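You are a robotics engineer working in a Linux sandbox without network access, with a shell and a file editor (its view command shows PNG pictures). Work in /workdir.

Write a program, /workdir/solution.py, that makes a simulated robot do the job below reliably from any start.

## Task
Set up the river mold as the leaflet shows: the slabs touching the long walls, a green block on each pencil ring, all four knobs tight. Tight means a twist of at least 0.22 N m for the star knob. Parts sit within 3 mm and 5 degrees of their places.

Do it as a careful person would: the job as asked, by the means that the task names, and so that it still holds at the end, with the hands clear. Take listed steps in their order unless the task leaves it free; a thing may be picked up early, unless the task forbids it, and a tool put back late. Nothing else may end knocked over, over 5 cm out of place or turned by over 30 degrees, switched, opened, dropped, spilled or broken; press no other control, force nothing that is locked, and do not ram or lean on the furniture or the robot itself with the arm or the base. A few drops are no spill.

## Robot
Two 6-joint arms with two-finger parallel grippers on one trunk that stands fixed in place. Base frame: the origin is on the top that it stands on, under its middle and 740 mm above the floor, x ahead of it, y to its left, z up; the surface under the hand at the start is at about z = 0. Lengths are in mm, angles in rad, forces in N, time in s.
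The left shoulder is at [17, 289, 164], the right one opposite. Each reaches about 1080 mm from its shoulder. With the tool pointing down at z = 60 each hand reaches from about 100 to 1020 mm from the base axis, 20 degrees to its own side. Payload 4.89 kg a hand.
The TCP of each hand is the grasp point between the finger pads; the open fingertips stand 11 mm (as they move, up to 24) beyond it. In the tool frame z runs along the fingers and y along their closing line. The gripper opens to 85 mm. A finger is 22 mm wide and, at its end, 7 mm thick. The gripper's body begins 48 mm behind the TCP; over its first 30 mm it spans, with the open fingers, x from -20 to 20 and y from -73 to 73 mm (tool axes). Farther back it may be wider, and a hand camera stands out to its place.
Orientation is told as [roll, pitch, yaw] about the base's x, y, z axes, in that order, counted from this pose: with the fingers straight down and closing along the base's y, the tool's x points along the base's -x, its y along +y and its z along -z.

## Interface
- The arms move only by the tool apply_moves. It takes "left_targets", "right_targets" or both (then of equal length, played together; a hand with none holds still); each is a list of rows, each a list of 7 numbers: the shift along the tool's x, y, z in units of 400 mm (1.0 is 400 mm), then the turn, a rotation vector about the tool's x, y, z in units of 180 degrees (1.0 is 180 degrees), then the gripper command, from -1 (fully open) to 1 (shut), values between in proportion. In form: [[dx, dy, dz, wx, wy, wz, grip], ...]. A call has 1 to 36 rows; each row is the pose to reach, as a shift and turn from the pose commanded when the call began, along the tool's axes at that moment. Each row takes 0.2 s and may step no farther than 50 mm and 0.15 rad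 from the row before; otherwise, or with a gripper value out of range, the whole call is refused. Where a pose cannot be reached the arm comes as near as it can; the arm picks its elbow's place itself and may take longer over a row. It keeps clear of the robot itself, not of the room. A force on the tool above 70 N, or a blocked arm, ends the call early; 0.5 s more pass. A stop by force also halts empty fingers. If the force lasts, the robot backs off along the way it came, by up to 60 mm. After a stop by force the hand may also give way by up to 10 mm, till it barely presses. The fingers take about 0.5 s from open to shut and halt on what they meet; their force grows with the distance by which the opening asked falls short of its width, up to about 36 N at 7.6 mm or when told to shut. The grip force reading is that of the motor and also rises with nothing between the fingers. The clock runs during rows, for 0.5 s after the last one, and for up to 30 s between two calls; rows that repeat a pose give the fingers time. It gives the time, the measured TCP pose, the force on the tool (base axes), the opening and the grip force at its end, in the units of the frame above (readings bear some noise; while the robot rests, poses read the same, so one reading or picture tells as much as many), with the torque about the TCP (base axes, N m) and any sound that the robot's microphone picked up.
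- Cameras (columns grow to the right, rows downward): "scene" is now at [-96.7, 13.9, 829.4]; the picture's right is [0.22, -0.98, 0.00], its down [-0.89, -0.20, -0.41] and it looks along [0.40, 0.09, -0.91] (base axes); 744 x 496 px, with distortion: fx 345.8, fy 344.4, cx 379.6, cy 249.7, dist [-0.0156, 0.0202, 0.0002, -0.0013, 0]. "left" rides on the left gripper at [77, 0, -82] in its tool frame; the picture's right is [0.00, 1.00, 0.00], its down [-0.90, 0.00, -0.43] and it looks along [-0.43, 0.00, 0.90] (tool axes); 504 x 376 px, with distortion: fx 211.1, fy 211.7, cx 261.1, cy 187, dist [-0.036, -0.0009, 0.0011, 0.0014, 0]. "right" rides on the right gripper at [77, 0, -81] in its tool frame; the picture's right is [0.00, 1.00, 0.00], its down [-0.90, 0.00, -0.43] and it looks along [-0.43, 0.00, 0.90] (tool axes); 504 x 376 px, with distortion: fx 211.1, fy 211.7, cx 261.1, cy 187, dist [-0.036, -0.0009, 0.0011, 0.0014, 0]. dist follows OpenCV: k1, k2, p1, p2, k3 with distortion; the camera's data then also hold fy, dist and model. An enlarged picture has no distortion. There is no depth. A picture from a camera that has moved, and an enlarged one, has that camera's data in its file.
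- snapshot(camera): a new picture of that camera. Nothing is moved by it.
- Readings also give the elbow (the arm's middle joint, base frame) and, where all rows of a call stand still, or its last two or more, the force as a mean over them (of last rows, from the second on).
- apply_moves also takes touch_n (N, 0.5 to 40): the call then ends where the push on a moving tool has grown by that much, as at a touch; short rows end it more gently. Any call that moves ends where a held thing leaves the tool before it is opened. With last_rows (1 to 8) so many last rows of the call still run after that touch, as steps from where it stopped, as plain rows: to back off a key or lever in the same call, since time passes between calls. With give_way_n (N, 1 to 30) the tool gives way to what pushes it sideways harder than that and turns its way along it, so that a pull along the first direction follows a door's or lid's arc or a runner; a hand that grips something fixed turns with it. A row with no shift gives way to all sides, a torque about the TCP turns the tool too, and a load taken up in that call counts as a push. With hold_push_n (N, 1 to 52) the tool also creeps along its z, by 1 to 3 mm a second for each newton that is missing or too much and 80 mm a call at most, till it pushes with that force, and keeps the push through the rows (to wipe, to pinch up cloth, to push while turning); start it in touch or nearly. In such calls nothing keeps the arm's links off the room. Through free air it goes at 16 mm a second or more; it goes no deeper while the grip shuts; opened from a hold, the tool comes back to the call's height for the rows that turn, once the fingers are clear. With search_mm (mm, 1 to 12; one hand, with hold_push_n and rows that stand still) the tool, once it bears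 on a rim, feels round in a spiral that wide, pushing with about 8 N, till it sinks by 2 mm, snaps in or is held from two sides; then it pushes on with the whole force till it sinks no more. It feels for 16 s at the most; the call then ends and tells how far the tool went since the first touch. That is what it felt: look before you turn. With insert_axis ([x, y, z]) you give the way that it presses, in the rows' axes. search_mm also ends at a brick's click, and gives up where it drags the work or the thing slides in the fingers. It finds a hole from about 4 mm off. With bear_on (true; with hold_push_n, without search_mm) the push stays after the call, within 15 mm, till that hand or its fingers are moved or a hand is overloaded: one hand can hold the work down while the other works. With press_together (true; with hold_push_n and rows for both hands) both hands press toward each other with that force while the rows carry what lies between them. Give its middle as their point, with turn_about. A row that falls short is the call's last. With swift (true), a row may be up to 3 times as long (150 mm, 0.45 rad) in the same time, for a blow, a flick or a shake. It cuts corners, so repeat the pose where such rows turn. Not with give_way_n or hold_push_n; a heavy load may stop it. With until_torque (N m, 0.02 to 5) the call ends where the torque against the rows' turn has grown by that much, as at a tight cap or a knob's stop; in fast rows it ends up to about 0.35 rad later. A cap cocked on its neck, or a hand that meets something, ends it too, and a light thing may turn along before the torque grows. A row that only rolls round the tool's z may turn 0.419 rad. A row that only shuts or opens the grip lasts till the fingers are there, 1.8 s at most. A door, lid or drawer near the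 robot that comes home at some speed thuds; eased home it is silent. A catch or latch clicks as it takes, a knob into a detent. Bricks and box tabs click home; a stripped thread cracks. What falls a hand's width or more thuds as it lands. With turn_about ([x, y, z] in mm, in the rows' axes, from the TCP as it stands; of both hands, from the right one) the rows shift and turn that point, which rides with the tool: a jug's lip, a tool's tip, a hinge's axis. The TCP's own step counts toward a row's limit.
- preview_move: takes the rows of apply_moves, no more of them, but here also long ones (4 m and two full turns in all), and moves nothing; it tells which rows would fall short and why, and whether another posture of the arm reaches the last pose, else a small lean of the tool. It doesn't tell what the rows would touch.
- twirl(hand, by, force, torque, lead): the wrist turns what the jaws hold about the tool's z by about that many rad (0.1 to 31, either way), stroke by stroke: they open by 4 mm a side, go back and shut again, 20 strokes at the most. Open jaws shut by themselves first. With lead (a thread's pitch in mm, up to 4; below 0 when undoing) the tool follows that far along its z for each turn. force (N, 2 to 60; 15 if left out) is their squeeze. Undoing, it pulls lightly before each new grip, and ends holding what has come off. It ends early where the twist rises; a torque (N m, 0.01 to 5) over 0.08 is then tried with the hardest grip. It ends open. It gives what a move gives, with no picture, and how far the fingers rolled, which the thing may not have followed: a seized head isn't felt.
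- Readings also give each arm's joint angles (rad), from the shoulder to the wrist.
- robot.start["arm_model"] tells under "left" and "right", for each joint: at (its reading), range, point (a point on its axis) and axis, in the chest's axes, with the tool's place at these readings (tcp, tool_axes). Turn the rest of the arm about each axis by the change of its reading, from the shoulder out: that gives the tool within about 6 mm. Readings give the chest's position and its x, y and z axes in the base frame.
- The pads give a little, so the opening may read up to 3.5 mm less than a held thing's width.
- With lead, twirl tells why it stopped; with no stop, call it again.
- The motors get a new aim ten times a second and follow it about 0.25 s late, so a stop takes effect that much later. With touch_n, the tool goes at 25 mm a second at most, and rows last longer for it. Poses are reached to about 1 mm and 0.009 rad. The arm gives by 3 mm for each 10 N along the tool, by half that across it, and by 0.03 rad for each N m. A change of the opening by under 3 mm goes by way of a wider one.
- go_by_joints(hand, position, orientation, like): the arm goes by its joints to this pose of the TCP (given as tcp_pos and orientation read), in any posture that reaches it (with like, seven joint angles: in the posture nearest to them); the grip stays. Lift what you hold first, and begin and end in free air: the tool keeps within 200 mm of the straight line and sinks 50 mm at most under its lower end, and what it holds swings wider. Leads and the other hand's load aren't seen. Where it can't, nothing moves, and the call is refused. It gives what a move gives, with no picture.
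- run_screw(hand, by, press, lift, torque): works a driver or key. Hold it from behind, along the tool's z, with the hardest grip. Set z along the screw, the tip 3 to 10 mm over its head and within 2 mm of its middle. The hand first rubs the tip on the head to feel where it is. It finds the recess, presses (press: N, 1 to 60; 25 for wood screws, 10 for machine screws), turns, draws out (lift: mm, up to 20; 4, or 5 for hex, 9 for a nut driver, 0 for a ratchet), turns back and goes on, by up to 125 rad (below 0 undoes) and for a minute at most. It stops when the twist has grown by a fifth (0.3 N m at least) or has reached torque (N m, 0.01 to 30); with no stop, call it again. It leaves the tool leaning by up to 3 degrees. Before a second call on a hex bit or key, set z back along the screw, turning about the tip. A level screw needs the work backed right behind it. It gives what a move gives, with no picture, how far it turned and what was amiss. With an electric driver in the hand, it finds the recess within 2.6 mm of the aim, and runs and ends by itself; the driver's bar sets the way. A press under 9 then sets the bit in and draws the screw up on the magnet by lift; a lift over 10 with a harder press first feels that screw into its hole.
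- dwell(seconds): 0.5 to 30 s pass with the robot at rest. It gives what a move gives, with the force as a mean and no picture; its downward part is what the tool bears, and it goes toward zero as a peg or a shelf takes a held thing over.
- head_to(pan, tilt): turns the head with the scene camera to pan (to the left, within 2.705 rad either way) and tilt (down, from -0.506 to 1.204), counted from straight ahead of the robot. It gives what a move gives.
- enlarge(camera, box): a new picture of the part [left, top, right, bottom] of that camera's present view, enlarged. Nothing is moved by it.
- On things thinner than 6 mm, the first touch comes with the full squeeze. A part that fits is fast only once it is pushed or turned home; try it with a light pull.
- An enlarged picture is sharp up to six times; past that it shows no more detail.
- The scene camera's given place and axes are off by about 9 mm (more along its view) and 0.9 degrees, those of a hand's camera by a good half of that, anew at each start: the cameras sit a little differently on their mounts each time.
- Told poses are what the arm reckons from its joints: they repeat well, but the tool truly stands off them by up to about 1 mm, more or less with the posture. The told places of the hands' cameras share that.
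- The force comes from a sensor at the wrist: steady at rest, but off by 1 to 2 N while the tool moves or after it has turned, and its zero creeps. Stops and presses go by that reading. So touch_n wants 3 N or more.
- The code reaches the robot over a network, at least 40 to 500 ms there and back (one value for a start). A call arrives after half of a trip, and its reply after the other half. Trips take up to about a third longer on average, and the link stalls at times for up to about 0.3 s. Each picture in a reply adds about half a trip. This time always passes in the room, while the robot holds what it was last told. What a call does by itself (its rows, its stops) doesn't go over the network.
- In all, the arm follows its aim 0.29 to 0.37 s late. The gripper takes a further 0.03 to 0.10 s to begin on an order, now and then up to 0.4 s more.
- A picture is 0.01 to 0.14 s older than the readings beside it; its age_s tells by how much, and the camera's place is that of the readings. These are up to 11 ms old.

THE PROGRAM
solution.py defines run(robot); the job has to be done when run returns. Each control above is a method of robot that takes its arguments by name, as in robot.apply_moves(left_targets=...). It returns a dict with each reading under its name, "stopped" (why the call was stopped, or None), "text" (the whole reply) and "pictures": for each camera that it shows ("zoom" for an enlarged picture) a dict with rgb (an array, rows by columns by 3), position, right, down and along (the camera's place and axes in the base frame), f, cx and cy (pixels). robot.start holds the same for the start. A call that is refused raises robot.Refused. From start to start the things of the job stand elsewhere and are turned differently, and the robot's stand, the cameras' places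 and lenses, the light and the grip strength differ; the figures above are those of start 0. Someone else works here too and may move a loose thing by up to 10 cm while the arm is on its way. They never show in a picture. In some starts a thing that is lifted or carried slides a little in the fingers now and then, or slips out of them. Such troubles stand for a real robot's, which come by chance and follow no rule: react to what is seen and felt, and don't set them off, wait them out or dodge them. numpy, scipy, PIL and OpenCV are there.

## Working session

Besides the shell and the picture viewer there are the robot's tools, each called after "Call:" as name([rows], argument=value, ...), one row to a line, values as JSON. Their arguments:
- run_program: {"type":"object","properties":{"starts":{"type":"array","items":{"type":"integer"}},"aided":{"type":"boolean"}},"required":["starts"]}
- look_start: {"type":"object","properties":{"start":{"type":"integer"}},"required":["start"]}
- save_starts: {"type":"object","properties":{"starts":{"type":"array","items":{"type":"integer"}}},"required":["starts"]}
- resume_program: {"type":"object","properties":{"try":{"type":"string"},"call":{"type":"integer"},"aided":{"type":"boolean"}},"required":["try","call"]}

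Start 0 reads:
clock: 0.0
left_tcp_pos: [640.9, 91.0, 280.0]
left_orientation: [0.0, 0.0, 0.0]
left_wrist_force: [0.0, 0.0, 0.0]
left_torque: [0.0, 0.0, 0.0]
left_grip_width: 85.2
left_gripper_force: 0.1
left_joint angles: [0.314, 0.394, 0.0, 1.264, 1.658, 1.571, 0.314]
left_elbow: [213.3, 363.1, 556.0]
right_tcp_pos: [323.1, -348.2, 298.4]
right_orientation: [0.0, 0.0, 0.002]
right_wrist_force: [0.0, 0.0, 0.0]
right_torque: [0.0, 0.0, 0.0]
right_grip_width: 85.2
right_gripper_force: 0.1
right_joint angles: [-0.248, -0.639, 0.0, 2.119, 1.482, 1.571, -0.248]
right_elbow: [-183.9, -351.1, 505.1]
chest position: [-0.1, 0.1, 164.0]
chest axes: [[1.0, 0.0004, 0.0], [-0.0004, 1.0, 0.0], [0.0, 0.0, 1.0]]
head pan, tilt: [0.216, 1.15]
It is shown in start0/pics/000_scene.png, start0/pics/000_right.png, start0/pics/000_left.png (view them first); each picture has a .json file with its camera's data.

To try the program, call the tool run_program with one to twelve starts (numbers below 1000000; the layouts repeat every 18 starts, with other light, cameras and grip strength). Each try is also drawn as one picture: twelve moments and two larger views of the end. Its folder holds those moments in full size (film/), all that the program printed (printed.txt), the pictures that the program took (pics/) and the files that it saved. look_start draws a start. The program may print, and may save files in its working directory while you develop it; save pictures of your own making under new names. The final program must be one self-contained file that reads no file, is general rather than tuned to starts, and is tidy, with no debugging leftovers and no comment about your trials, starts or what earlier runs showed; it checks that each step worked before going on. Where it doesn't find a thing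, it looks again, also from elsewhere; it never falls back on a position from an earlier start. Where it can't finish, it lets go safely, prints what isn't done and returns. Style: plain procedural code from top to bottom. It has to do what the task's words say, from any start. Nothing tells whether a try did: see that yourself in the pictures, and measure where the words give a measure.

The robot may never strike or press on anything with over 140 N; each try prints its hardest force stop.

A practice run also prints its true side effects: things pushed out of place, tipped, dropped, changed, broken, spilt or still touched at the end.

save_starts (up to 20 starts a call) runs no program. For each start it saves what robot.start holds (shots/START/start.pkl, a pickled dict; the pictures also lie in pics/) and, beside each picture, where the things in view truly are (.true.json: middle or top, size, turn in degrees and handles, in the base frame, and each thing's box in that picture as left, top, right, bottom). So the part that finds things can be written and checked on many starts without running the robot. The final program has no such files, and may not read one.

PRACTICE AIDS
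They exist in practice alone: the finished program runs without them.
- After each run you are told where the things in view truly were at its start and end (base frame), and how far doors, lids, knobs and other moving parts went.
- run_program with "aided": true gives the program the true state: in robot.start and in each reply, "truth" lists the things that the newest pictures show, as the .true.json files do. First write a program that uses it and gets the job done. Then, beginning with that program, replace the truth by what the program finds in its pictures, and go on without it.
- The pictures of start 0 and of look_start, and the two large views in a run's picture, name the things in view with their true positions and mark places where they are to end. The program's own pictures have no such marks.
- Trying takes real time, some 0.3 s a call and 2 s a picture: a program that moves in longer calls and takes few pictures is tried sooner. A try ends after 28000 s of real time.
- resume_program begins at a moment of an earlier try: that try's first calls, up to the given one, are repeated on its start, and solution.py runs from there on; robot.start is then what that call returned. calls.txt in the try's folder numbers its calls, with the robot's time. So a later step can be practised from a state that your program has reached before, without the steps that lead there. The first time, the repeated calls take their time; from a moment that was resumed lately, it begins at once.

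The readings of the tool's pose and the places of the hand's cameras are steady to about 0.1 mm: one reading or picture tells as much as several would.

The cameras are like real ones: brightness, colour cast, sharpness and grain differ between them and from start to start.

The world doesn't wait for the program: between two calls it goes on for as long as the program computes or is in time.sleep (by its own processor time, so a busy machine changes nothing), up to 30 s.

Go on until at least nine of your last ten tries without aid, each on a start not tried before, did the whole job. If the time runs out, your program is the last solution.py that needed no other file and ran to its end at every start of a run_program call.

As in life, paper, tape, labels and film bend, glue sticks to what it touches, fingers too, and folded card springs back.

```bash
cd /workdir; ls -laR . | head -50; cat start0/pics/*.json; nproc; free -g; python3 -V
```

```text
.:
total 16
drwxr-xr-x  4 agent agent 4096 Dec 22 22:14 .
drwxr-xr-x 22 root  root  4096 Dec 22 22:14 ..
drwxr-xr-x  2 agent agent 4096 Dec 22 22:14 pics
drwxr-xr-x  3 agent agent 4096 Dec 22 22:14 start0

./pics:
total 8
drwxr-xr-x 2 agent agent 4096 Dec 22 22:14 .
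drwxr-xr-x 4 agent agent 4096 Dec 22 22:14 ..

./start0:
total 12
drwxr-xr-x 3 agent agent 4096 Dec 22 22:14 .
drwxr-xr-x 4 agent agent 4096 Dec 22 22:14 ..
drwxr-xr-x 2 agent agent 4096 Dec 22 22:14 pics

./start0/pics:
total 1016
drwxr-xr-x 2 agent agent   4096 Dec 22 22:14 .
drwxr-xr-x 3 agent agent   4096 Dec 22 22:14 ..
-rw-r--r-- 1 agent agent    270 Jan  1  1970 000_left.json
-rw-r--r-- 1 agent agent 292343 Jan  1  1970 000_left.png
-rw-r--r-- 1 agent agent    273 Jan  1  1970 000_right.json
-rw-r--r-- 1 agent agent 238664 Jan  1  1970 000_right.png
-rw-r--r-- 1 agent agent    273 Jan  1  1970 000_scene.json
-rw-r--r-- 1 agent agent 479663 Jan  1  1970 000_scene.png
{"position": [563.8, 91.7, 362.8], "right": [0.0002, 1.0, -0.0003], "down": [0.9026, 0.0001, 0.4304], "along": [0.4304, -0.0003, -0.9026], "f": 211.1, "cx": 261.1, "cy": 187.0, "fy": 211.7, "dist": [-0.036, -0.0009, 0.0011, 0.0014, 0], "model": "radial", "age_s": 0.037}{"position": [246.8, -348.7, 380.2], "right": [-0.0001, 1.0, -0.0004], "down": [0.9027, 0.0002, 0.4303], "along": [0.4303, -0.0003, -0.9027], "f": 211.1, "cx": 261.1, "cy": 187.0, "fy": 211.7, "dist": [-0.036, -0.0009, 0.0011, 0.0014, 0], "model": "radial", "age_s": 0.038}{"position": [-96.7, 13.9, 829.4], "right": [0.2153, -0.9766, 0.0], "down": [-0.8915, -0.1965, -0.4081], "along": [0.3985, 0.0878, -0.9129], "f": 345.8, "cx": 379.6, "cy": 249.7, "fy": 344.4, "dist": [-0.0156, 0.0202, 0.0002, -0.0013, 0], "model": "radial", "age_s": 0.038}2
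               total        used        free      shared  buff/cache   available
Mem:               3           0           3           0           0           3
Swap:              0           0           0
Python 3.13.15
```

View /workdir/start0/pics/000_scene.png

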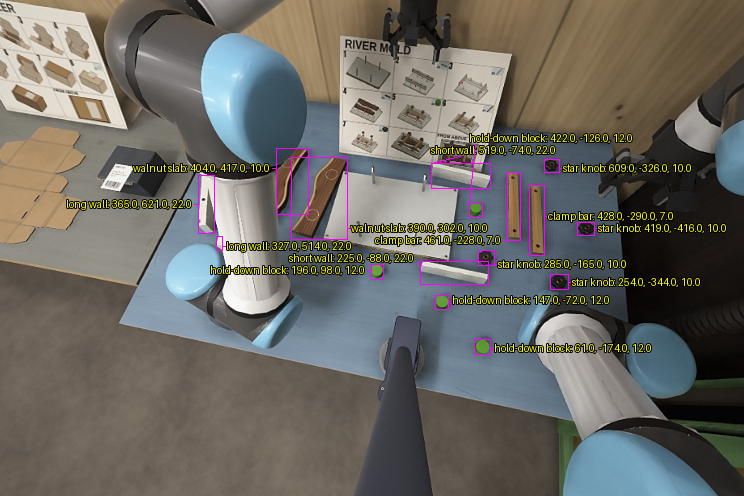

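View /workdir/start0/pics/000_right.png

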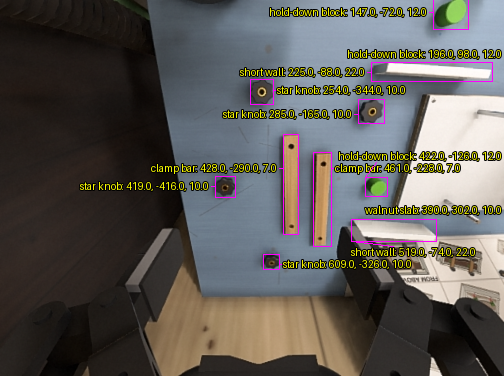

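View /workdir/start0/pics/000_left.png

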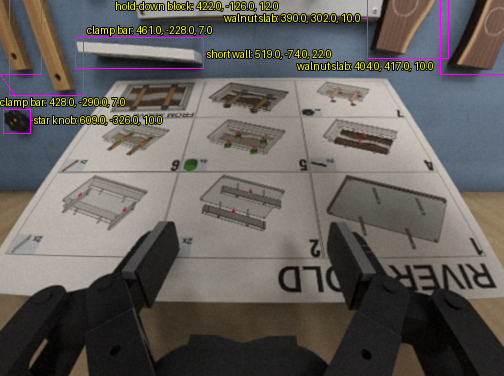

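```bash
cd /workdir; cat > solution.py <<'E'
import numpy as np, pickle
from PIL import Image
def run(robot):
    s=robot.start
    print(s.keys())
    print(s['text'])
    print(s['arm_model'])
    print(s.get('truth'))
    r=robot.apply_moves(left_targets=[[0.1*i,0,-0.05*i,0,0,0,-1] for i in range(1,3)])
    print(r.keys()); print(r['text'])
    r=robot.apply_moves(left_targets=[[0,0.1*i,0,0,0,0,-1] for i in range(1,8)])
    k=0
    for box in [[330,30,520,180],[335,35,425,95],[385,45,465,100],[440,50,520,105],[335,85,405,130],[385,85,455,135],[440,90,510,140],[335,120,400,165],[385,120,450,165],[430,125,495,175],[315,155,465,265]]:
        r=robot.enlarge(camera='scene',box=box)
        p=r['pictures']['zoom']
        print({a:b for a,b in p.items() if a!='rgb'},p['rgb'].shape)
E
```

```text
(no output)
```

Call:
run_program(starts=[0], aided=true)

```text
start 0: the program ran to its end; ended at 7 s after 13 calls; force stops 0; side effects: none; picture: runs/001_start0/film.png
truly, at the start (base frame, mm): walnut slab middle [390.0, 302.0, 10.0], turned 173.0 degrees; long wall middle [327.0, 514.0, 22.0], turned 5.0 degrees; short wall middle [519.0, -74.0, 22.0], turned -5.0 degrees; clamp bar middle [428.0, -290.0, 7.0], turned -87.0 degrees; walnut slab middle [404.0, 417.0, 10.0], turned -5.0 degrees; long wall middle [365.0, 621.0, 22.0], turned -160.0 degrees; short wall middle [225.0, -88.0, 22.0], turned 178.0 degrees; clamp bar middle [461.0, -228.0, 7.0], turned 94.0 degrees; hold-down block middle [196.0, 98.0, 12.0], turned 43.0 degrees; hold-down block middle [61.0, -174.0, 12.0], turned -98.0 degrees; hold-down block middle [147.0, -72.0, 12.0], turned 17.0 degrees; hold-down block middle [422.0, -126.0, 12.0], turned -45.0 degrees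; star knob middle [419.0, -416.0, 10.0], turned -16.0 degrees; star knob middle [254.0, -344.0, 10.0], turned 71.0 degrees; star knob middle [609.0, -326.0, 10.0], turned 14.0 degrees; star knob middle [285.0, -165.0, 10.0], turned 122.0 degrees
truly, at the end (base frame, mm): walnut slab middle [390.0, 302.0, 10.0], turned 173.0 degrees; long wall middle [327.0, 514.0, 22.0], turned 5.0 degrees; short wall middle [519.0, -74.0, 22.0], turned -5.0 degrees; clamp bar middle [428.0, -290.0, 7.0], turned -87.0 degrees; walnut slab middle [404.0, 417.0, 10.0], turned -5.0 degrees; short wall middle [225.0, -88.0, 22.0], turned 178.0 degrees; clamp bar middle [461.0, -228.0, 7.0], turned 94.0 degrees; hold-down block middle [196.0, 98.0, 12.0], turned 43.0 degrees; hold-down block middle [61.0, -174.0, 12.0], turned -98.0 degrees; hold-down block middle [147.0, -72.0, 12.0], turned 17.0 degrees; hold-down block middle [422.0, -126.0, 12.0], turned -45.0 degrees; star knob middle [419.0, -416.0, 10.0], turned -16.0 degrees; star knob middle [254.0, -344.0, 10.0], turned 71.0 degrees; star knob middle [609.0, -326.0, 10.0], turned 14.0 degrees; star knob middle [285.0, -165.0, 10.0], turned 122.0 degrees; leaflet middle [650.0, 78.0, 133.0], turned -90.0 degrees
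age_s': 0.044} (500, 744, 3)
{'position': array([-96.7,  13.9, 829.4]), 'right': array([ 0.2149, -0.9766,  0.    ]), 'down': array([-0.8916, -0.1962, -0.4081]), 'along': array([ 0.3986,  0.0877, -0.9129]), 'f': 2847.5, 'cx': 367.3, 'cy': 1782.1, 'age_s': 0.029} (500, 744, 3)
{'position': array([-96.7,  13.9, 829.4]), 'right': array([ 0.2149, -0.9766,  0.    ]), 'down': array([-0.8916, -0.1962, -0.4081]), 'along': array([ 0.3986,  0.0877, -0.9129]), 'f': 3104.8, 'cx': -38.4, 'cy': 1853.2, 'age_s': 0.048} (500, 744, 3)
{'position': array([-96.7,  13.9, 829.4]), 'right': array([ 0.2149, -0.9766,  0.    ]), 'down': array([-0.8916, -0.1962, -0.4081]), 'along': array([ 0.3986,  0.0877, -0.9129]), 'f': 3109.2, 'cx': -535.7, 'cy': 1810.7, 'age_s': 0.046} (500, 744, 3)
{'position': array([-96.7,  13.9, 829.4]), 'right': array([ 0.2149, -0.9766,  0.    ]), 'down': array([-0.8916, -0.1962, -0.4081]), 'along': array([ 0.3986,  0.0877, -0.9129]), 'f': 3667.2, 'cx': 473.0, 'cy': 1767.7, 'age_s': 0.021} (500, 744, 3)
{'position': array([-96.7,  13.9, 829.4]), 'right': array([ 0.2149, -0.9766,  0.    ]), 'down': array([-0.8916, -0.1962, -0.4081]), 'along': array([ 0.3986,  0.0877, -0.9129]), 'f': 3418.2, 'cx': -29.8, 'cy': 1641.0, 'age_s': 0.02} (500, 744, 3)
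{'position': array([-96.7,  13.9, 829.4]), 'right': array([ 0.2149, -0.9766,  0.    ]), 'down': array([-0.8916, -0.1962, -0.4081]), 'along': array([ 0.3986,  0.0877, -0.9129]), 'f': 3412.7, 'cx': -574.2, 'cy': 1589.6, 'age_s': 0.049} (500, 744, 3)
{'position': array([-96.7,  13.9, 829.4]), 'right': array([ 0.2149, -0.9766,  0.    ]), 'down': array([-0.8916, -0.1962, -0.4081]), 'along': array([ 0.3986,  0.0877, -0.9129]), 'f': 3815.6, 'cx': 504.8, 'cy': 1439.9, 'age_s': 0.047} (500, 744, 3)
{'position': array([-96.7,  13.9, 829.4]), 'right': array([ 0.2149, -0.9766,  0.    ]), 'down': array([-0.8916, -0.1962, -0.4081]), 'along': array([ 0.3986,  0.0877, -0.9129]), 'f': 3802.1, 'cx': -46.8, 'cy': 1436.5, 'age_s': 0.022} (500, 744, 3)
{'position': array([-96.7,  13.9, 829.4]), 'right': array([ 0.2149, -0.9766,  0.    ]), 'down': array([-0.8916, -0.1962, -0.4081]), 'along': array([ 0.3986,  0.0877, -0.9129]), 'f': 3418.2, 'cx': -451.1, 'cy': 1242.6, 'age_s': 0.031} (500, 744, 3)
{'position': array([-96.7,  13.9, 829.4]), 'right': array([ 0.2149, -0.9766,  0.    ]), 'down': array([-0.8916, -0.1962, -0.4081]), 'along': array([ 0.3986,  0.0877, -0.9129]), 'f': 1561.4, 'cx': 324.4, 'cy': 430.6, 'age_s': 0.049} (500, 744, 3)
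```

Call:
save_starts(starts=[0,1,2,3,4,5,6,7,8,9,10,11,12,13,14,15,16,17])

```text
shots/0: start.pkl, pics/000_scene.true.json, pics/000_right.true.json, pics/000_left.true.json
shots/1: start.pkl, pics/000_scene.true.json, pics/000_right.true.json, pics/000_left.true.json
shots/2: start.pkl, pics/000_scene.true.json, pics/000_right.true.json, pics/000_left.true.json
shots/3: start.pkl, pics/000_scene.true.json, pics/000_right.true.json, pics/000_left.true.json
shots/4: start.pkl, pics/000_scene.true.json, pics/000_right.true.json, pics/000_left.true.json
shots/5: start.pkl, pics/000_scene.true.json, pics/000_right.true.json, pics/000_left.true.json
shots/6: start.pkl, pics/000_scene.true.json, pics/000_right.true.json, pics/000_left.true.json
shots/7: start.pkl, pics/000_scene.true.json, pics/000_right.true.json, pics/000_left.true.json
shots/8: start.pkl, pics/000_scene.true.json, pics/000_right.true.json, pics/000_left.true.json
shots/9: start.pkl, pics/000_scene.true.json, pics/000_right.true.json, pics/000_left.true.json
shots/10: start.pkl, pics/000_scene.true.json, pics/000_right.true.json, pics/000_left.true.json
shots/11: start.pkl, pics/000_scene.true.json, pics/000_right.true.json, pics/000_left.true.json
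shots/12: start.pkl, pics/000_scene.true.json, pics/000_right.true.json, pics/000_left.true.json
shots/13: start.pkl, pics/000_scene.true.json, pics/000_right.true.json, pics/000_left.true.json
shots/14: start.pkl, pics/000_scene.true.json, pics/000_right.true.json, pics/000_left.true.json
shots/15: start.pkl, pics/000_scene.true.json, pics/000_right.true.json, pics/000_left.true.json
shots/16: start.pkl, pics/000_scene.true.json, pics/000_right.true.json, pics/000_left.true.json
shots/17: start.pkl, pics/000_scene.true.json, pics/000_right.true.json, pics/000_left.true.json
```

```bash
cd /workdir; ls -R runs/001_start0 shots/0; head -c 9000 runs/001_start0/printed.txt; echo; cat shots/0/pics/000_scene.true.json
```

```text
runs/001_start0:
calls.txt
film
film.png
pics
printed.txt
solution.py

runs/001_start0/film:
00_0s.png
01_0s.png
02_0s.png
03_5s.png
04_5s.png
05_5s.png
06_5s.png
07_5s.png
08_5s.png
09_7s.png
10_7s.png
11_7s.png

runs/001_start0/pics:
000_left.json
000_left.png
000_right.json
000_right.png
000_scene.json
000_scene.png
003_zoom.json
003_zoom.png
004_zoom.json
004_zoom.png
005_zoom.json
005_zoom.png
006_zoom.json
006_zoom.png
007_zoom.json
007_zoom.png
008_zoom.json
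008_zoom.png
010_zoom.json
010_zoom.png
011_zoom.json
011_zoom.png
012_zoom.json
012_zoom.png
013_zoom.json
013_zoom.png
014_zoom.json
014_zoom.png

shots/0:
pics
start.pkl

shots/0/pics:
000_left.json
000_left.png
000_left.true.json
000_right.json
000_right.png
000_right.true.json
000_scene.json
000_scene.png
000_scene.true.json
dict_keys(['stopped', 'text', 'clock', 'left_tcp_pos', 'left_orientation', 'left_wrist_force', 'left_torque', 'left_grip_width', 'left_gripper_force', 'left_joint angles', 'left_elbow', 'right_tcp_pos', 'right_orientation', 'right_wrist_force', 'right_torque', 'right_grip_width', 'right_gripper_force', 'right_joint angles', 'right_elbow', 'chest position', 'chest axes', 'head pan, tilt', 'truth', 'pictures', 'arm_model'])
clock: 0.0
left_tcp_pos: [640.9, 91.0, 280.0]
left_orientation: [0.0, 0.0, 0.0]
left_wrist_force: [0.0, 0.0, 0.0]
left_torque: [0.0, 0.0, 0.0]
left_grip_width: 85.2
left_gripper_force: 0.1
left_joint angles: [0.314, 0.394, 0.0, 1.264, 1.658, 1.571, 0.314]
left_elbow: [213.3, 363.1, 556.0]
right_tcp_pos: [323.1, -348.2, 298.4]
right_orientation: [0.0, 0.0, 0.002]
right_wrist_force: [0.0, 0.0, 0.0]
right_torque: [0.0, 0.0, 0.0]
right_grip_width: 85.2
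right_gripper_force: 0.1
right_joint angles: [-0.248, -0.639, 0.0, 2.119, 1.482, 1.571, -0.248]
right_elbow: [-183.9, -351.1, 505.1]
chest position: [-0.1, 0.1, 164.0]
chest axes: [[1.0, 0.0004, 0.0], [-0.0004, 1.0, 0.0], [0.0, 0.0, 1.0]]
head pan, tilt: [0.216, 1.15]
{'left': {'at': [0.31346, 0.39497, 0.0, 1.26327, 1.65841, 1.57062, 0.31364], 'range': [[-2.96706, 2.96706], [-1.65806, 1.95477], [0.0, 0.0], [0.03491, 2.86234], [-1.15192, 4.76475], [-2.96706, 2.96706], [-3.05433, 3.05433]], 'point': [[60.0, 420.0, 0.0], [17.5, 288.7, 0.0], [17.5, 288.7, 0.0], [213.4, 362.9, 392.3], [584.9, 242.6, 358.1], [545.7, 121.7, 358.1], [640.9, 90.9, 258.1]], 'axis': [[0.0, 0.0, -1.0], [0.3083, 0.9513, 0.0], [0.0, 0.0, 0.0], [0.3083, 0.9513, 0.0], [-0.3083, -0.9513, 0.0], [0.9513, -0.3083, 0.0002], [-0.0001, 0.0002, 1.0]], 'slides': [False, False, False, False, False, False, False], 'tcp': [640.9, 90.8, 116.1], 'tool_axes': [[-1.0, -0.0003, -0.0001], [-0.0003, 1.0, -0.0002], [0.0001, -0.0002, -1.0]]}, 'right': {'at': [-0.24766, -0.63809, 0.0, 2.11935, 1.48144, 1.57097, -0.24819], 'range': [[-2.96706, 2.96706], [-1.65806, 1.95477], [0.0, 0.0], [0.03491, 2.86234], [-1.15192, 4.76475], [-2.96706, 2.96706], [-3.05433, 3.05433]], 'point': [[60.0, -420.0, 0.0], [93.8, -286.2, 0.0], [93.8, -286.2, 0.0], [-183.7, -351.1, 341.4], [194.8, -446.9, 376.4], [225.9, -323.7, 376.4], [322.9, -348.3, 276.4]], 'axis': [[0.0, 0.0, 1.0], [0.2452, 0.9695, 0.0], [0.0, 0.0, 0.0], [0.2452, 0.9695, 0.0], [-0.2452, -0.9695, 0.0], [-0.9695, 0.2452, -0.0001], [0.0001, -0.0002, -1.0]], 'slides': [False, False, False, False, False, False, False], 'tcp': [322.9, -348.3, 134.4], 'tool_axes': [[-1.0, -0.0005, -0.0001], [-0.0005, 1.0, -0.0002], [0.0001, -0.0002, -1.0]]}}
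[{'name': 'walnut slab', 'centre': [390.0, 302.0, 10.0], 'size': [258.0, 63.0, 20.0], 'yaw': 173.0, 'tilt': 0, 'foot_top_z': [0.0, 20.0]}, {'name': 'long wall', 'centre': [327.0, 514.0, 22.0], 'size': [300.0, 20.0, 44.0], 'yaw': 5.0, 'tilt': 0, 'foot_top_z': [0.0, 44.0]}, {'name': 'short wall', 'centre': [519.0, -74.0, 22.0], 'size': [12.0, 159.0, 44.0], 'yaw': -5.0, 'tilt': 0, 'foot_top_z': [0.0, 44.0]}, {'name': 'clamp bar', 'centre': [428.0, -290.0, 7.0], 'size': [26.0, 208.0, 14.0], 'yaw': -87.0, 'tilt': 0, 'foot_top_z': [0.0, 14.0]}, {'name': 'walnut slab', 'centre': [404.0, 417.0, 10.0], 'size': [258.0, 63.0, 20.0], 'yaw': -5.0, 'tilt': 0, 'foot_top_z': [0.0, 20.0]}, {'name': 'long wall', 'centre': [365.0, 621.0, 22.0], 'size': [300.0, 20.0, 44.0], 'yaw': -160.0, 'tilt': 0, 'foot_top_z': [0.0, 44.0]}, {'name': 'short wall', 'centre': [225.0, -88.0, 22.0], 'size': [12.0, 159.0, 44.0], 'yaw': 178.0, 'tilt': 0, 'foot_top_z': [0.0, 44.0]}, {'name': 'clamp bar', 'centre': [461.0, -228.0, 7.0], 'size': [26.0, 208.0, 14.0], 'yaw': 94.0, 'tilt': 0, 'foot_top_z': [0.0, 14.0]}, {'name': 'hold-down block', 'centre': [196.0, 98.0, 12.0], 'size': [30.0, 30.0, 24.0], 'yaw': 43.0, 'tilt': 0, 'foot_top_z': [0.0, 24.0]}, {'name': 'hold-down block', 'centre': [61.0, -174.0, 12.0], 'size': [30.0, 30.0, 24.0], 'yaw': -98.0, 'tilt': 0, 'foot_top_z': [0.0, 24.0]}, {'name': 'hold-down block', 'centre': [147.0, -72.0, 12.0], 'size': [30.0, 30.0, 24.0], 'yaw': 17.0, 'tilt': 0, 'foot_top_z': [0.0, 24.0]}, {'name': 'hold-down block', 'centre': [422.0, -126.0, 12.0], 'size': [30.0, 30.0, 24.0], 'yaw': -45.0, 'tilt': 0, 'foot_top_z': [0.0, 24.0]}, {'name': 'star knob', 'centre': [419.0, -416.0, 10.0], 'size': [37.0, 37.0, 19.0], 'yaw': -16.0, 'tilt': 0, 'foot_top_z': [0.0, 19.0]}, {'name': 'star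 knob', 'centre': [254.0, -344.0, 10.0], 'size': [37.0, 37.0, 19.0], 'yaw': 71.0, 'tilt': 0, 'foot_top_z': [0.0, 19.0]}, {'name': 'star knob', 'centre': [609.0, -326.0, 10.0], 'size': [37.0, 37.0, 19.0], 'yaw': 14.0, 'tilt': 0, 'foot_top_z': [0.0, 19.0]}, {'name': 'star knob', 'centre': [285.0, -165.0, 10.0], 'size': [37.0, 37.0, 19.0], 'yaw': 122.0, 'tilt': 0, 'foot_top_z': [0.0, 19.0]}]
dict_keys(['stopped', 'text', 'clock', 'left_tcp_pos', 'left_orientation', 'left_wrist_force', 'left_torque', 'left_grip_width', 'left_gripper_force', 'left_joint angles', 'left_elbow', 'right_tcp_pos', 'right_orientation', 'right_wrist_force', 'right_torque', 'right_grip_width', 'right_gripper_force', 'right_joint angles', 'right_elbow', "left joints allow a turn about the tool's z of", 'chest position', 'chest axes', 'head pan, tilt', 'truth', 'pictures'])
clock: 1.2
left_tcp_pos: [560.6, 91.1, 319.7]
left_orientation: [0.0, -0.003, 0.002]
left_wrist_force: [0.3, 0.4, -0.2]
left_torque: [-0.04, 0.04, 0.0]
left_grip_width: 85.2
left_gripper_force: 0.1
left_joint angles: [0.356, 0.216, 0.0, 1.398, 1.618, 1.571, 0.358]
left_elbow: [142.9, 382.0, 578.9]
right_tcp_pos: [323.1, -348.1, 298.3]
right_orientation: [0.0, 0.0, 0.002]
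right_wrist_force: [0.0, -0.2, -0.3]
right_torque: [0.03, 0.0, 0.0]
right_grip_width: 85.2
right_gripper_force: 0.0
right_joint angles: [-0.248, -0.637, 0.0, 2.119, 1.482, 1.571, -0.248]
right_elbow: [-184.1, -351.0, 506.2]
left joints allow a turn about the tool's z of: [3.316, -2.618]
chest position: [-0.1, 0.1, 164.0]
chest axes: [[1.0, 0.0, 0.0], [0.0, 1.0, 0.0], [0.0, 0.0, 1.0]]
head pan, tilt: [0.216, 1.15]
{'position': array([-96.7,  14. , 829.4]), 'right': array([ 0.2149, -0.9766,  0.    ]), 'down': array([-0.8916, -0.1962, -0.4081]), 'along': array([ 0.3985,  0.0877, -0.9129]), 'f': 1143.1, 'cx': 220.5, 'cy': 731.8, 'age_s': 0.044} (500, 744, 3)
{'position': array([-96.7,  13.9, 829.4]), 'right': array([ 0.2149, -0.9766,  0.    ]), 'down': array([-0.8916, -0.1962, -0.4081]), 'along': array([ 0.3986,  0.0877, -0.9129]), 'f': 2847.5, 'cx': 367.3, 'cy': 1782.1, 'age_s': 0.029} (500, 744, 3)
{'position': array([-96.7,  13.9, 829.4]), 'right': array([ 0.2149, -0.9766,  0.    ]), 'down': array([-0.8916, -0.1962, -0.4081]), 'along': array([ 0.3986,  0.0877, -0.9129]), 'f': 3104.8, 'cx': -38.4, 'cy': 1853.2, 'age_s': 0.048} (500, 744, 3)
{'position': array([-96.7,  13.9, 829.4]), 'right': array([ 0.2149, -0.9766,  0.    ]), 'down': array([-0.8916, -0.1962, -0.4081]), 'along': array([ 0.3986,  0.0877, -0.9129]), 'f': 3109.2, 'cx': -535.7, 'cy': 1810.7, 'age_s': 0.046} (500, 744, 3)
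{'position': array([-96.7,  13.9, 829.4]), 'right': array([ 0.2149, -0.9766,  0.    ]), 'down': array([-0.8916, -0.1962, -0.4081]), 'along': array([ 0.3986,  0.0877, -0.9129]), 'f': 3667.2, 'cx': 473.0, 'cy': 1767.7, 'age_s': 0.021} (500, 744, 3)
{'position': array([-96.7,  13.9, 829.4]), 'right': array([ 0.2149, -0.9766,  0.    ]), 'down': array([-0.8916, -0.1962, -0.4081]), 'along': array([ 0.3986,  0.0877, -0.9129]), 'f': 3418.2, 'cx': -29.8, 'cy': 1641.0, 'age_s': 0.02} (500, 744, 3)
{'position': array([-96.7,  13.9, 829.4]), 'right': array([ 0.2149, -0.9766,  0.    ]), 'down': array([-0.8916, -0.1962, -0.4081]), 'along': array([ 0.3986,  0.0877, -0.9129]), 'f': 3412.7, 'cx': -574.2, 'cy': 1589.6, 'age_s': 0.049} (500, 744, 3)
{'position': array([-96.7,  13.9, 829.4]), 'right': array([ 0.2149, -0.9766,  0.    ]), 'down': array([-0.8916, -0.1962, -0.4081]), 'along': array([ 0.3986,  0.0877, -0.9129]), 'f': 3815.6, 'cx': 504.8, 'cy': 1439.9, 'age_s': 0.047} (500, 744, 3)
{'position': array([-96.7,  13.9, 829.4]), 'right': array([ 0.2149, -0.9766,  0.    ]), 'down': array([-0.8916, -0.1962, -0.4081]), 'along': array([ 0.3986,  0.0877, -0.9129]), 'f': 3802.1, 'cx': -46.8, 'cy': 1436.5, 'age_s': 0.022} (500, 744, 3)
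{'position': array([-96.7,  13.9, 829.4]), 'right': array([ 0.2149, -0.9766,  0.    ]), 'down': array([-0.8916, -0.1962, -0.4081]), 'along': array([ 0.3986,  0.0877, -0.9129]), 'f': 3418.2, 'cx': -451.1, 'cy': 1242.6, 'age_s': 0.031} (500, 744, 3)
{'position': array([-96.7,  13.9, 829.4]), 'right': array([ 0.2149, -0.9766,  0.    ]), 'down': array([-0.8916, -0.1962, -0.4081]), 'along': array([ 0.3986,  0.0877, -0.9129]), 'f': 1561.4, 'cx': 324.4, 'cy': 430.6, 'age_s': 0.049} (500, 744, 3)

{"time_s": 0.0, "things": [{"name": "walnut slab", "centre": [390.0, 302.0, 10.0], "size": [258.0, 63.0, 20.0], "yaw": 173.0, "tilt": 0, "foot_top_z": [0.0, 20.0], "box": [291, 157, 347, 239]}, {"name": "long wall", "centre": [327.0, 514.0, 22.0], "size": [300.0, 20.0, 44.0], "yaw": 5.0, "tilt": 0, "foot_top_z": [0.0, 44.0], "box": [216, 236, 222, 250]}, {"name": "short wall", "centre": [519.0, -74.0, 22.0], "size": [12.0, 159.0, 44.0], "yaw": -5.0, "tilt": 0, "foot_top_z": [0.0, 44.0], "box": [431, 163, 490, 188]}, {"name": "clamp bar", "centre": [428.0, -290.0, 7.0], "size": [26.0, 208.0, 14.0], "yaw": -87.0, "tilt": 0, "foot_top_z": [0.0, 14.0], "box": [529, 185, 544, 255]}, {"name": "walnut slab", "centre": [404.0, 417.0, 10.0], "size": [258.0, 63.0, 20.0], "yaw": -5.0, "tilt": 0, "foot_top_z": [0.0, 20.0], "box": [276, 148, 308, 214]}, {"name": "long wall", "centre": [365.0, 621.0, 22.0], "size": [300.0, 20.0, 44.0], "yaw": -160.0, "tilt": 0, "foot_top_z": [0.0, 44.0], "box": [198, 175, 214, 233]}, {"name": "short wall", "centre": [225.0, -88.0, 22.0], "size": [12.0, 159.0, 44.0], "yaw": 178.0, "tilt": 0, "foot_top_z": [0.0, 44.0], "box": [420, 261, 488, 284]}, {"name": "clamp bar", "centre": [461.0, -228.0, 7.0], "size": [26.0, 208.0, 14.0], "yaw": 94.0, "tilt": 0, "foot_top_z":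 [0.0, 14.0], "box": [507, 172, 520, 240]}, {"name": "hold-down block", "centre": [196.0, 98.0, 12.0], "size": [30.0, 30.0, 24.0], "yaw": 43.0, "tilt": 0, "foot_top_z": [0.0, 24.0], "box": [371, 264, 383, 279]}, {"name": "hold-down block", "centre": [61.0, -174.0, 12.0], "size": [30.0, 30.0, 24.0], "yaw": -98.0, "tilt": 0, "foot_top_z": [0.0, 24.0], "box": [474, 339, 490, 354]}, {"name": "hold-down block", "centre": [147.0, -72.0, 12.0], "size": [30.0, 30.0, 24.0], "yaw": 17.0, "tilt": 0, "foot_top_z": [0.0, 24.0], "box": [435, 295, 448, 309]}, {"name": "hold-down block", "centre": [422.0, -126.0, 12.0], "size": [30.0, 30.0, 24.0], "yaw": -45.0, "tilt": 0, "foot_top_z": [0.0, 24.0], "box": [469, 203, 482, 217]}, {"name": "star knob", "centre": [419.0, -416.0, 10.0], "size": [37.0, 37.0, 19.0], "yaw": -16.0, "tilt": 0, "foot_top_z": [0.0, 19.0], "box": [577, 222, 594, 235]}, {"name": "star knob", "centre": [254.0, -344.0, 10.0], "size": [37.0, 37.0, 19.0], "yaw": 71.0, "tilt": 0, "foot_top_z": [0.0, 19.0], "box": [550, 274, 568, 289]}, {"name": "star knob", "centre": [609.0, -326.0, 10.0], "size": [37.0, 37.0, 19.0], "yaw": 14.0, "tilt": 0, "foot_top_z": [0.0, 19.0], "box": [544, 159, 559, 172]}, {"name": "star knob", "centre": [285.0, -165.0, 10.0], "size": [37.0, 37.0, 19.0], "yaw": 122.0, "tilt": 0, "foot_top_z": [0.0, 19.0], "box": [478, 250, 494, 265]}]}
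```

View /workdir/runs/001_start0/film.png

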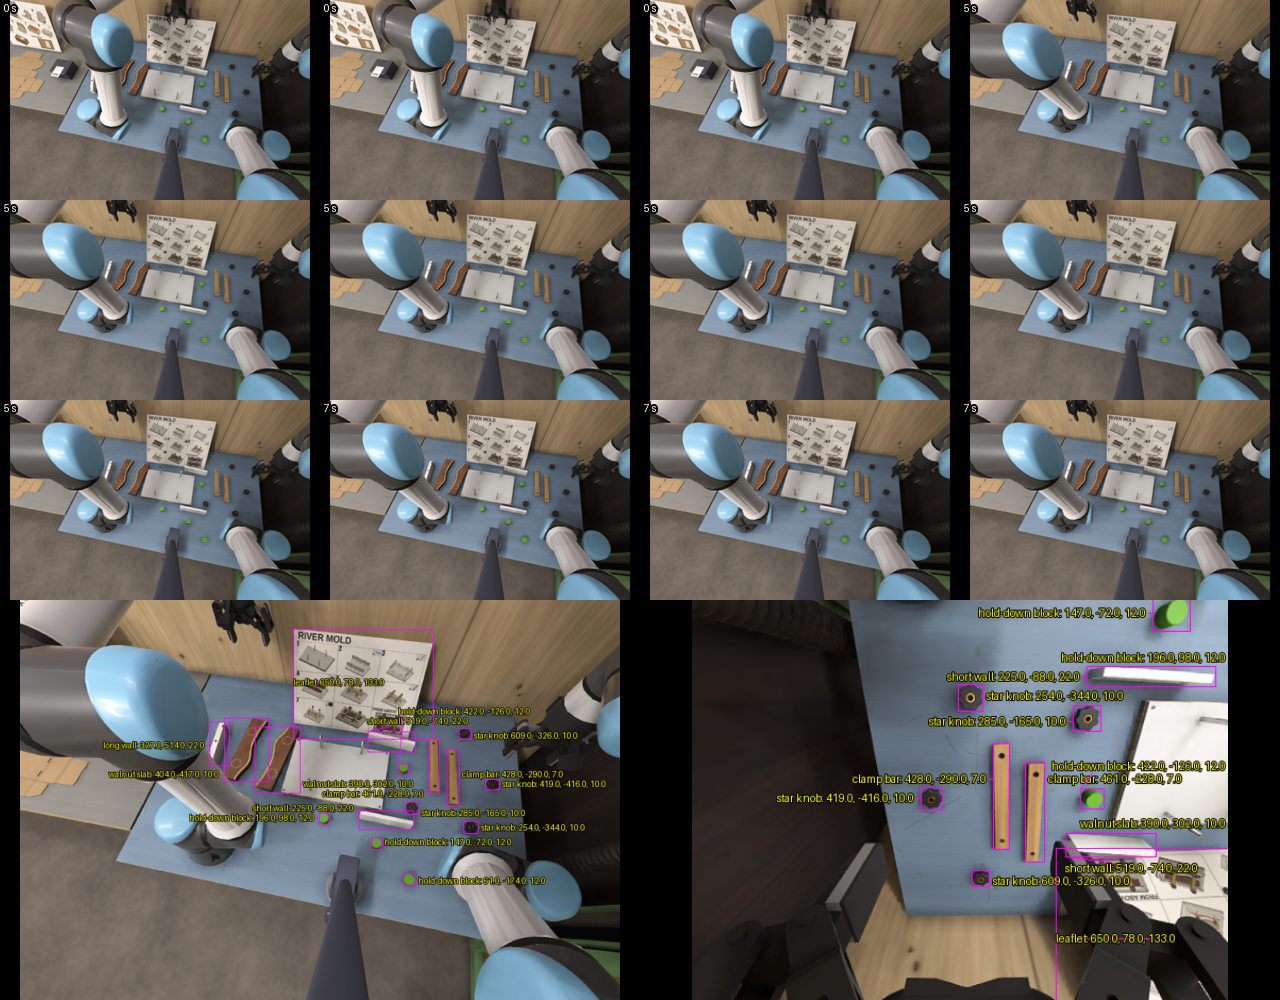

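View /workdir/runs/001_start0/pics/003_zoom.png

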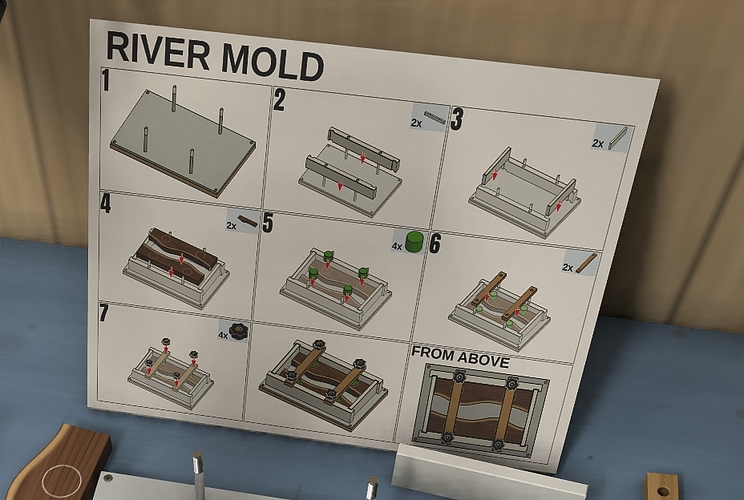

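```bash
cd /workdir; mkdir -p tools tmp; cat > tools/montage.py <<'E'
import sys
from PIL import Image, ImageDraw
def montage(out, files, cols, scale=1.0, labels=True):
    ims=[Image.open(f).convert('RGB') if isinstance(f,str) else Image.fromarray(f) for f in files]
    ims=[i.resize((int(i.width*scale),int(i.height*scale)),Image.LANCZOS) for i in ims]
    w=max(i.width for i in ims);h=max(i.height for i in ims)
    rows=(len(ims)+cols-1)//cols
    M=Image.new('RGB',(w*cols,h*rows))
    d=ImageDraw.Draw(M)
    for k,i in enumerate(ims):
        M.paste(i,(k%cols*w,k//cols*h))
        if labels and isinstance(files[k],str): d.text((k%cols*w+3,k//cols*h+3),files[k][-30:],fill=(255,255,0))
    M.save(out)
if __name__=='__main__':
    montage(sys.argv[1],sys.argv[4:],int(sys.argv[2]),float(sys.argv[3]))
E
python3 tools/montage.py tmp/m1.png 2 1 runs/001_start0/pics/00[4-7]_zoom.png; python3 tools/montage.py tmp/m2.png 2 1 runs/001_start0/pics/008_zoom.png runs/001_start0/pics/01[0-4]_zoom.png
```

```text
(no output)
```

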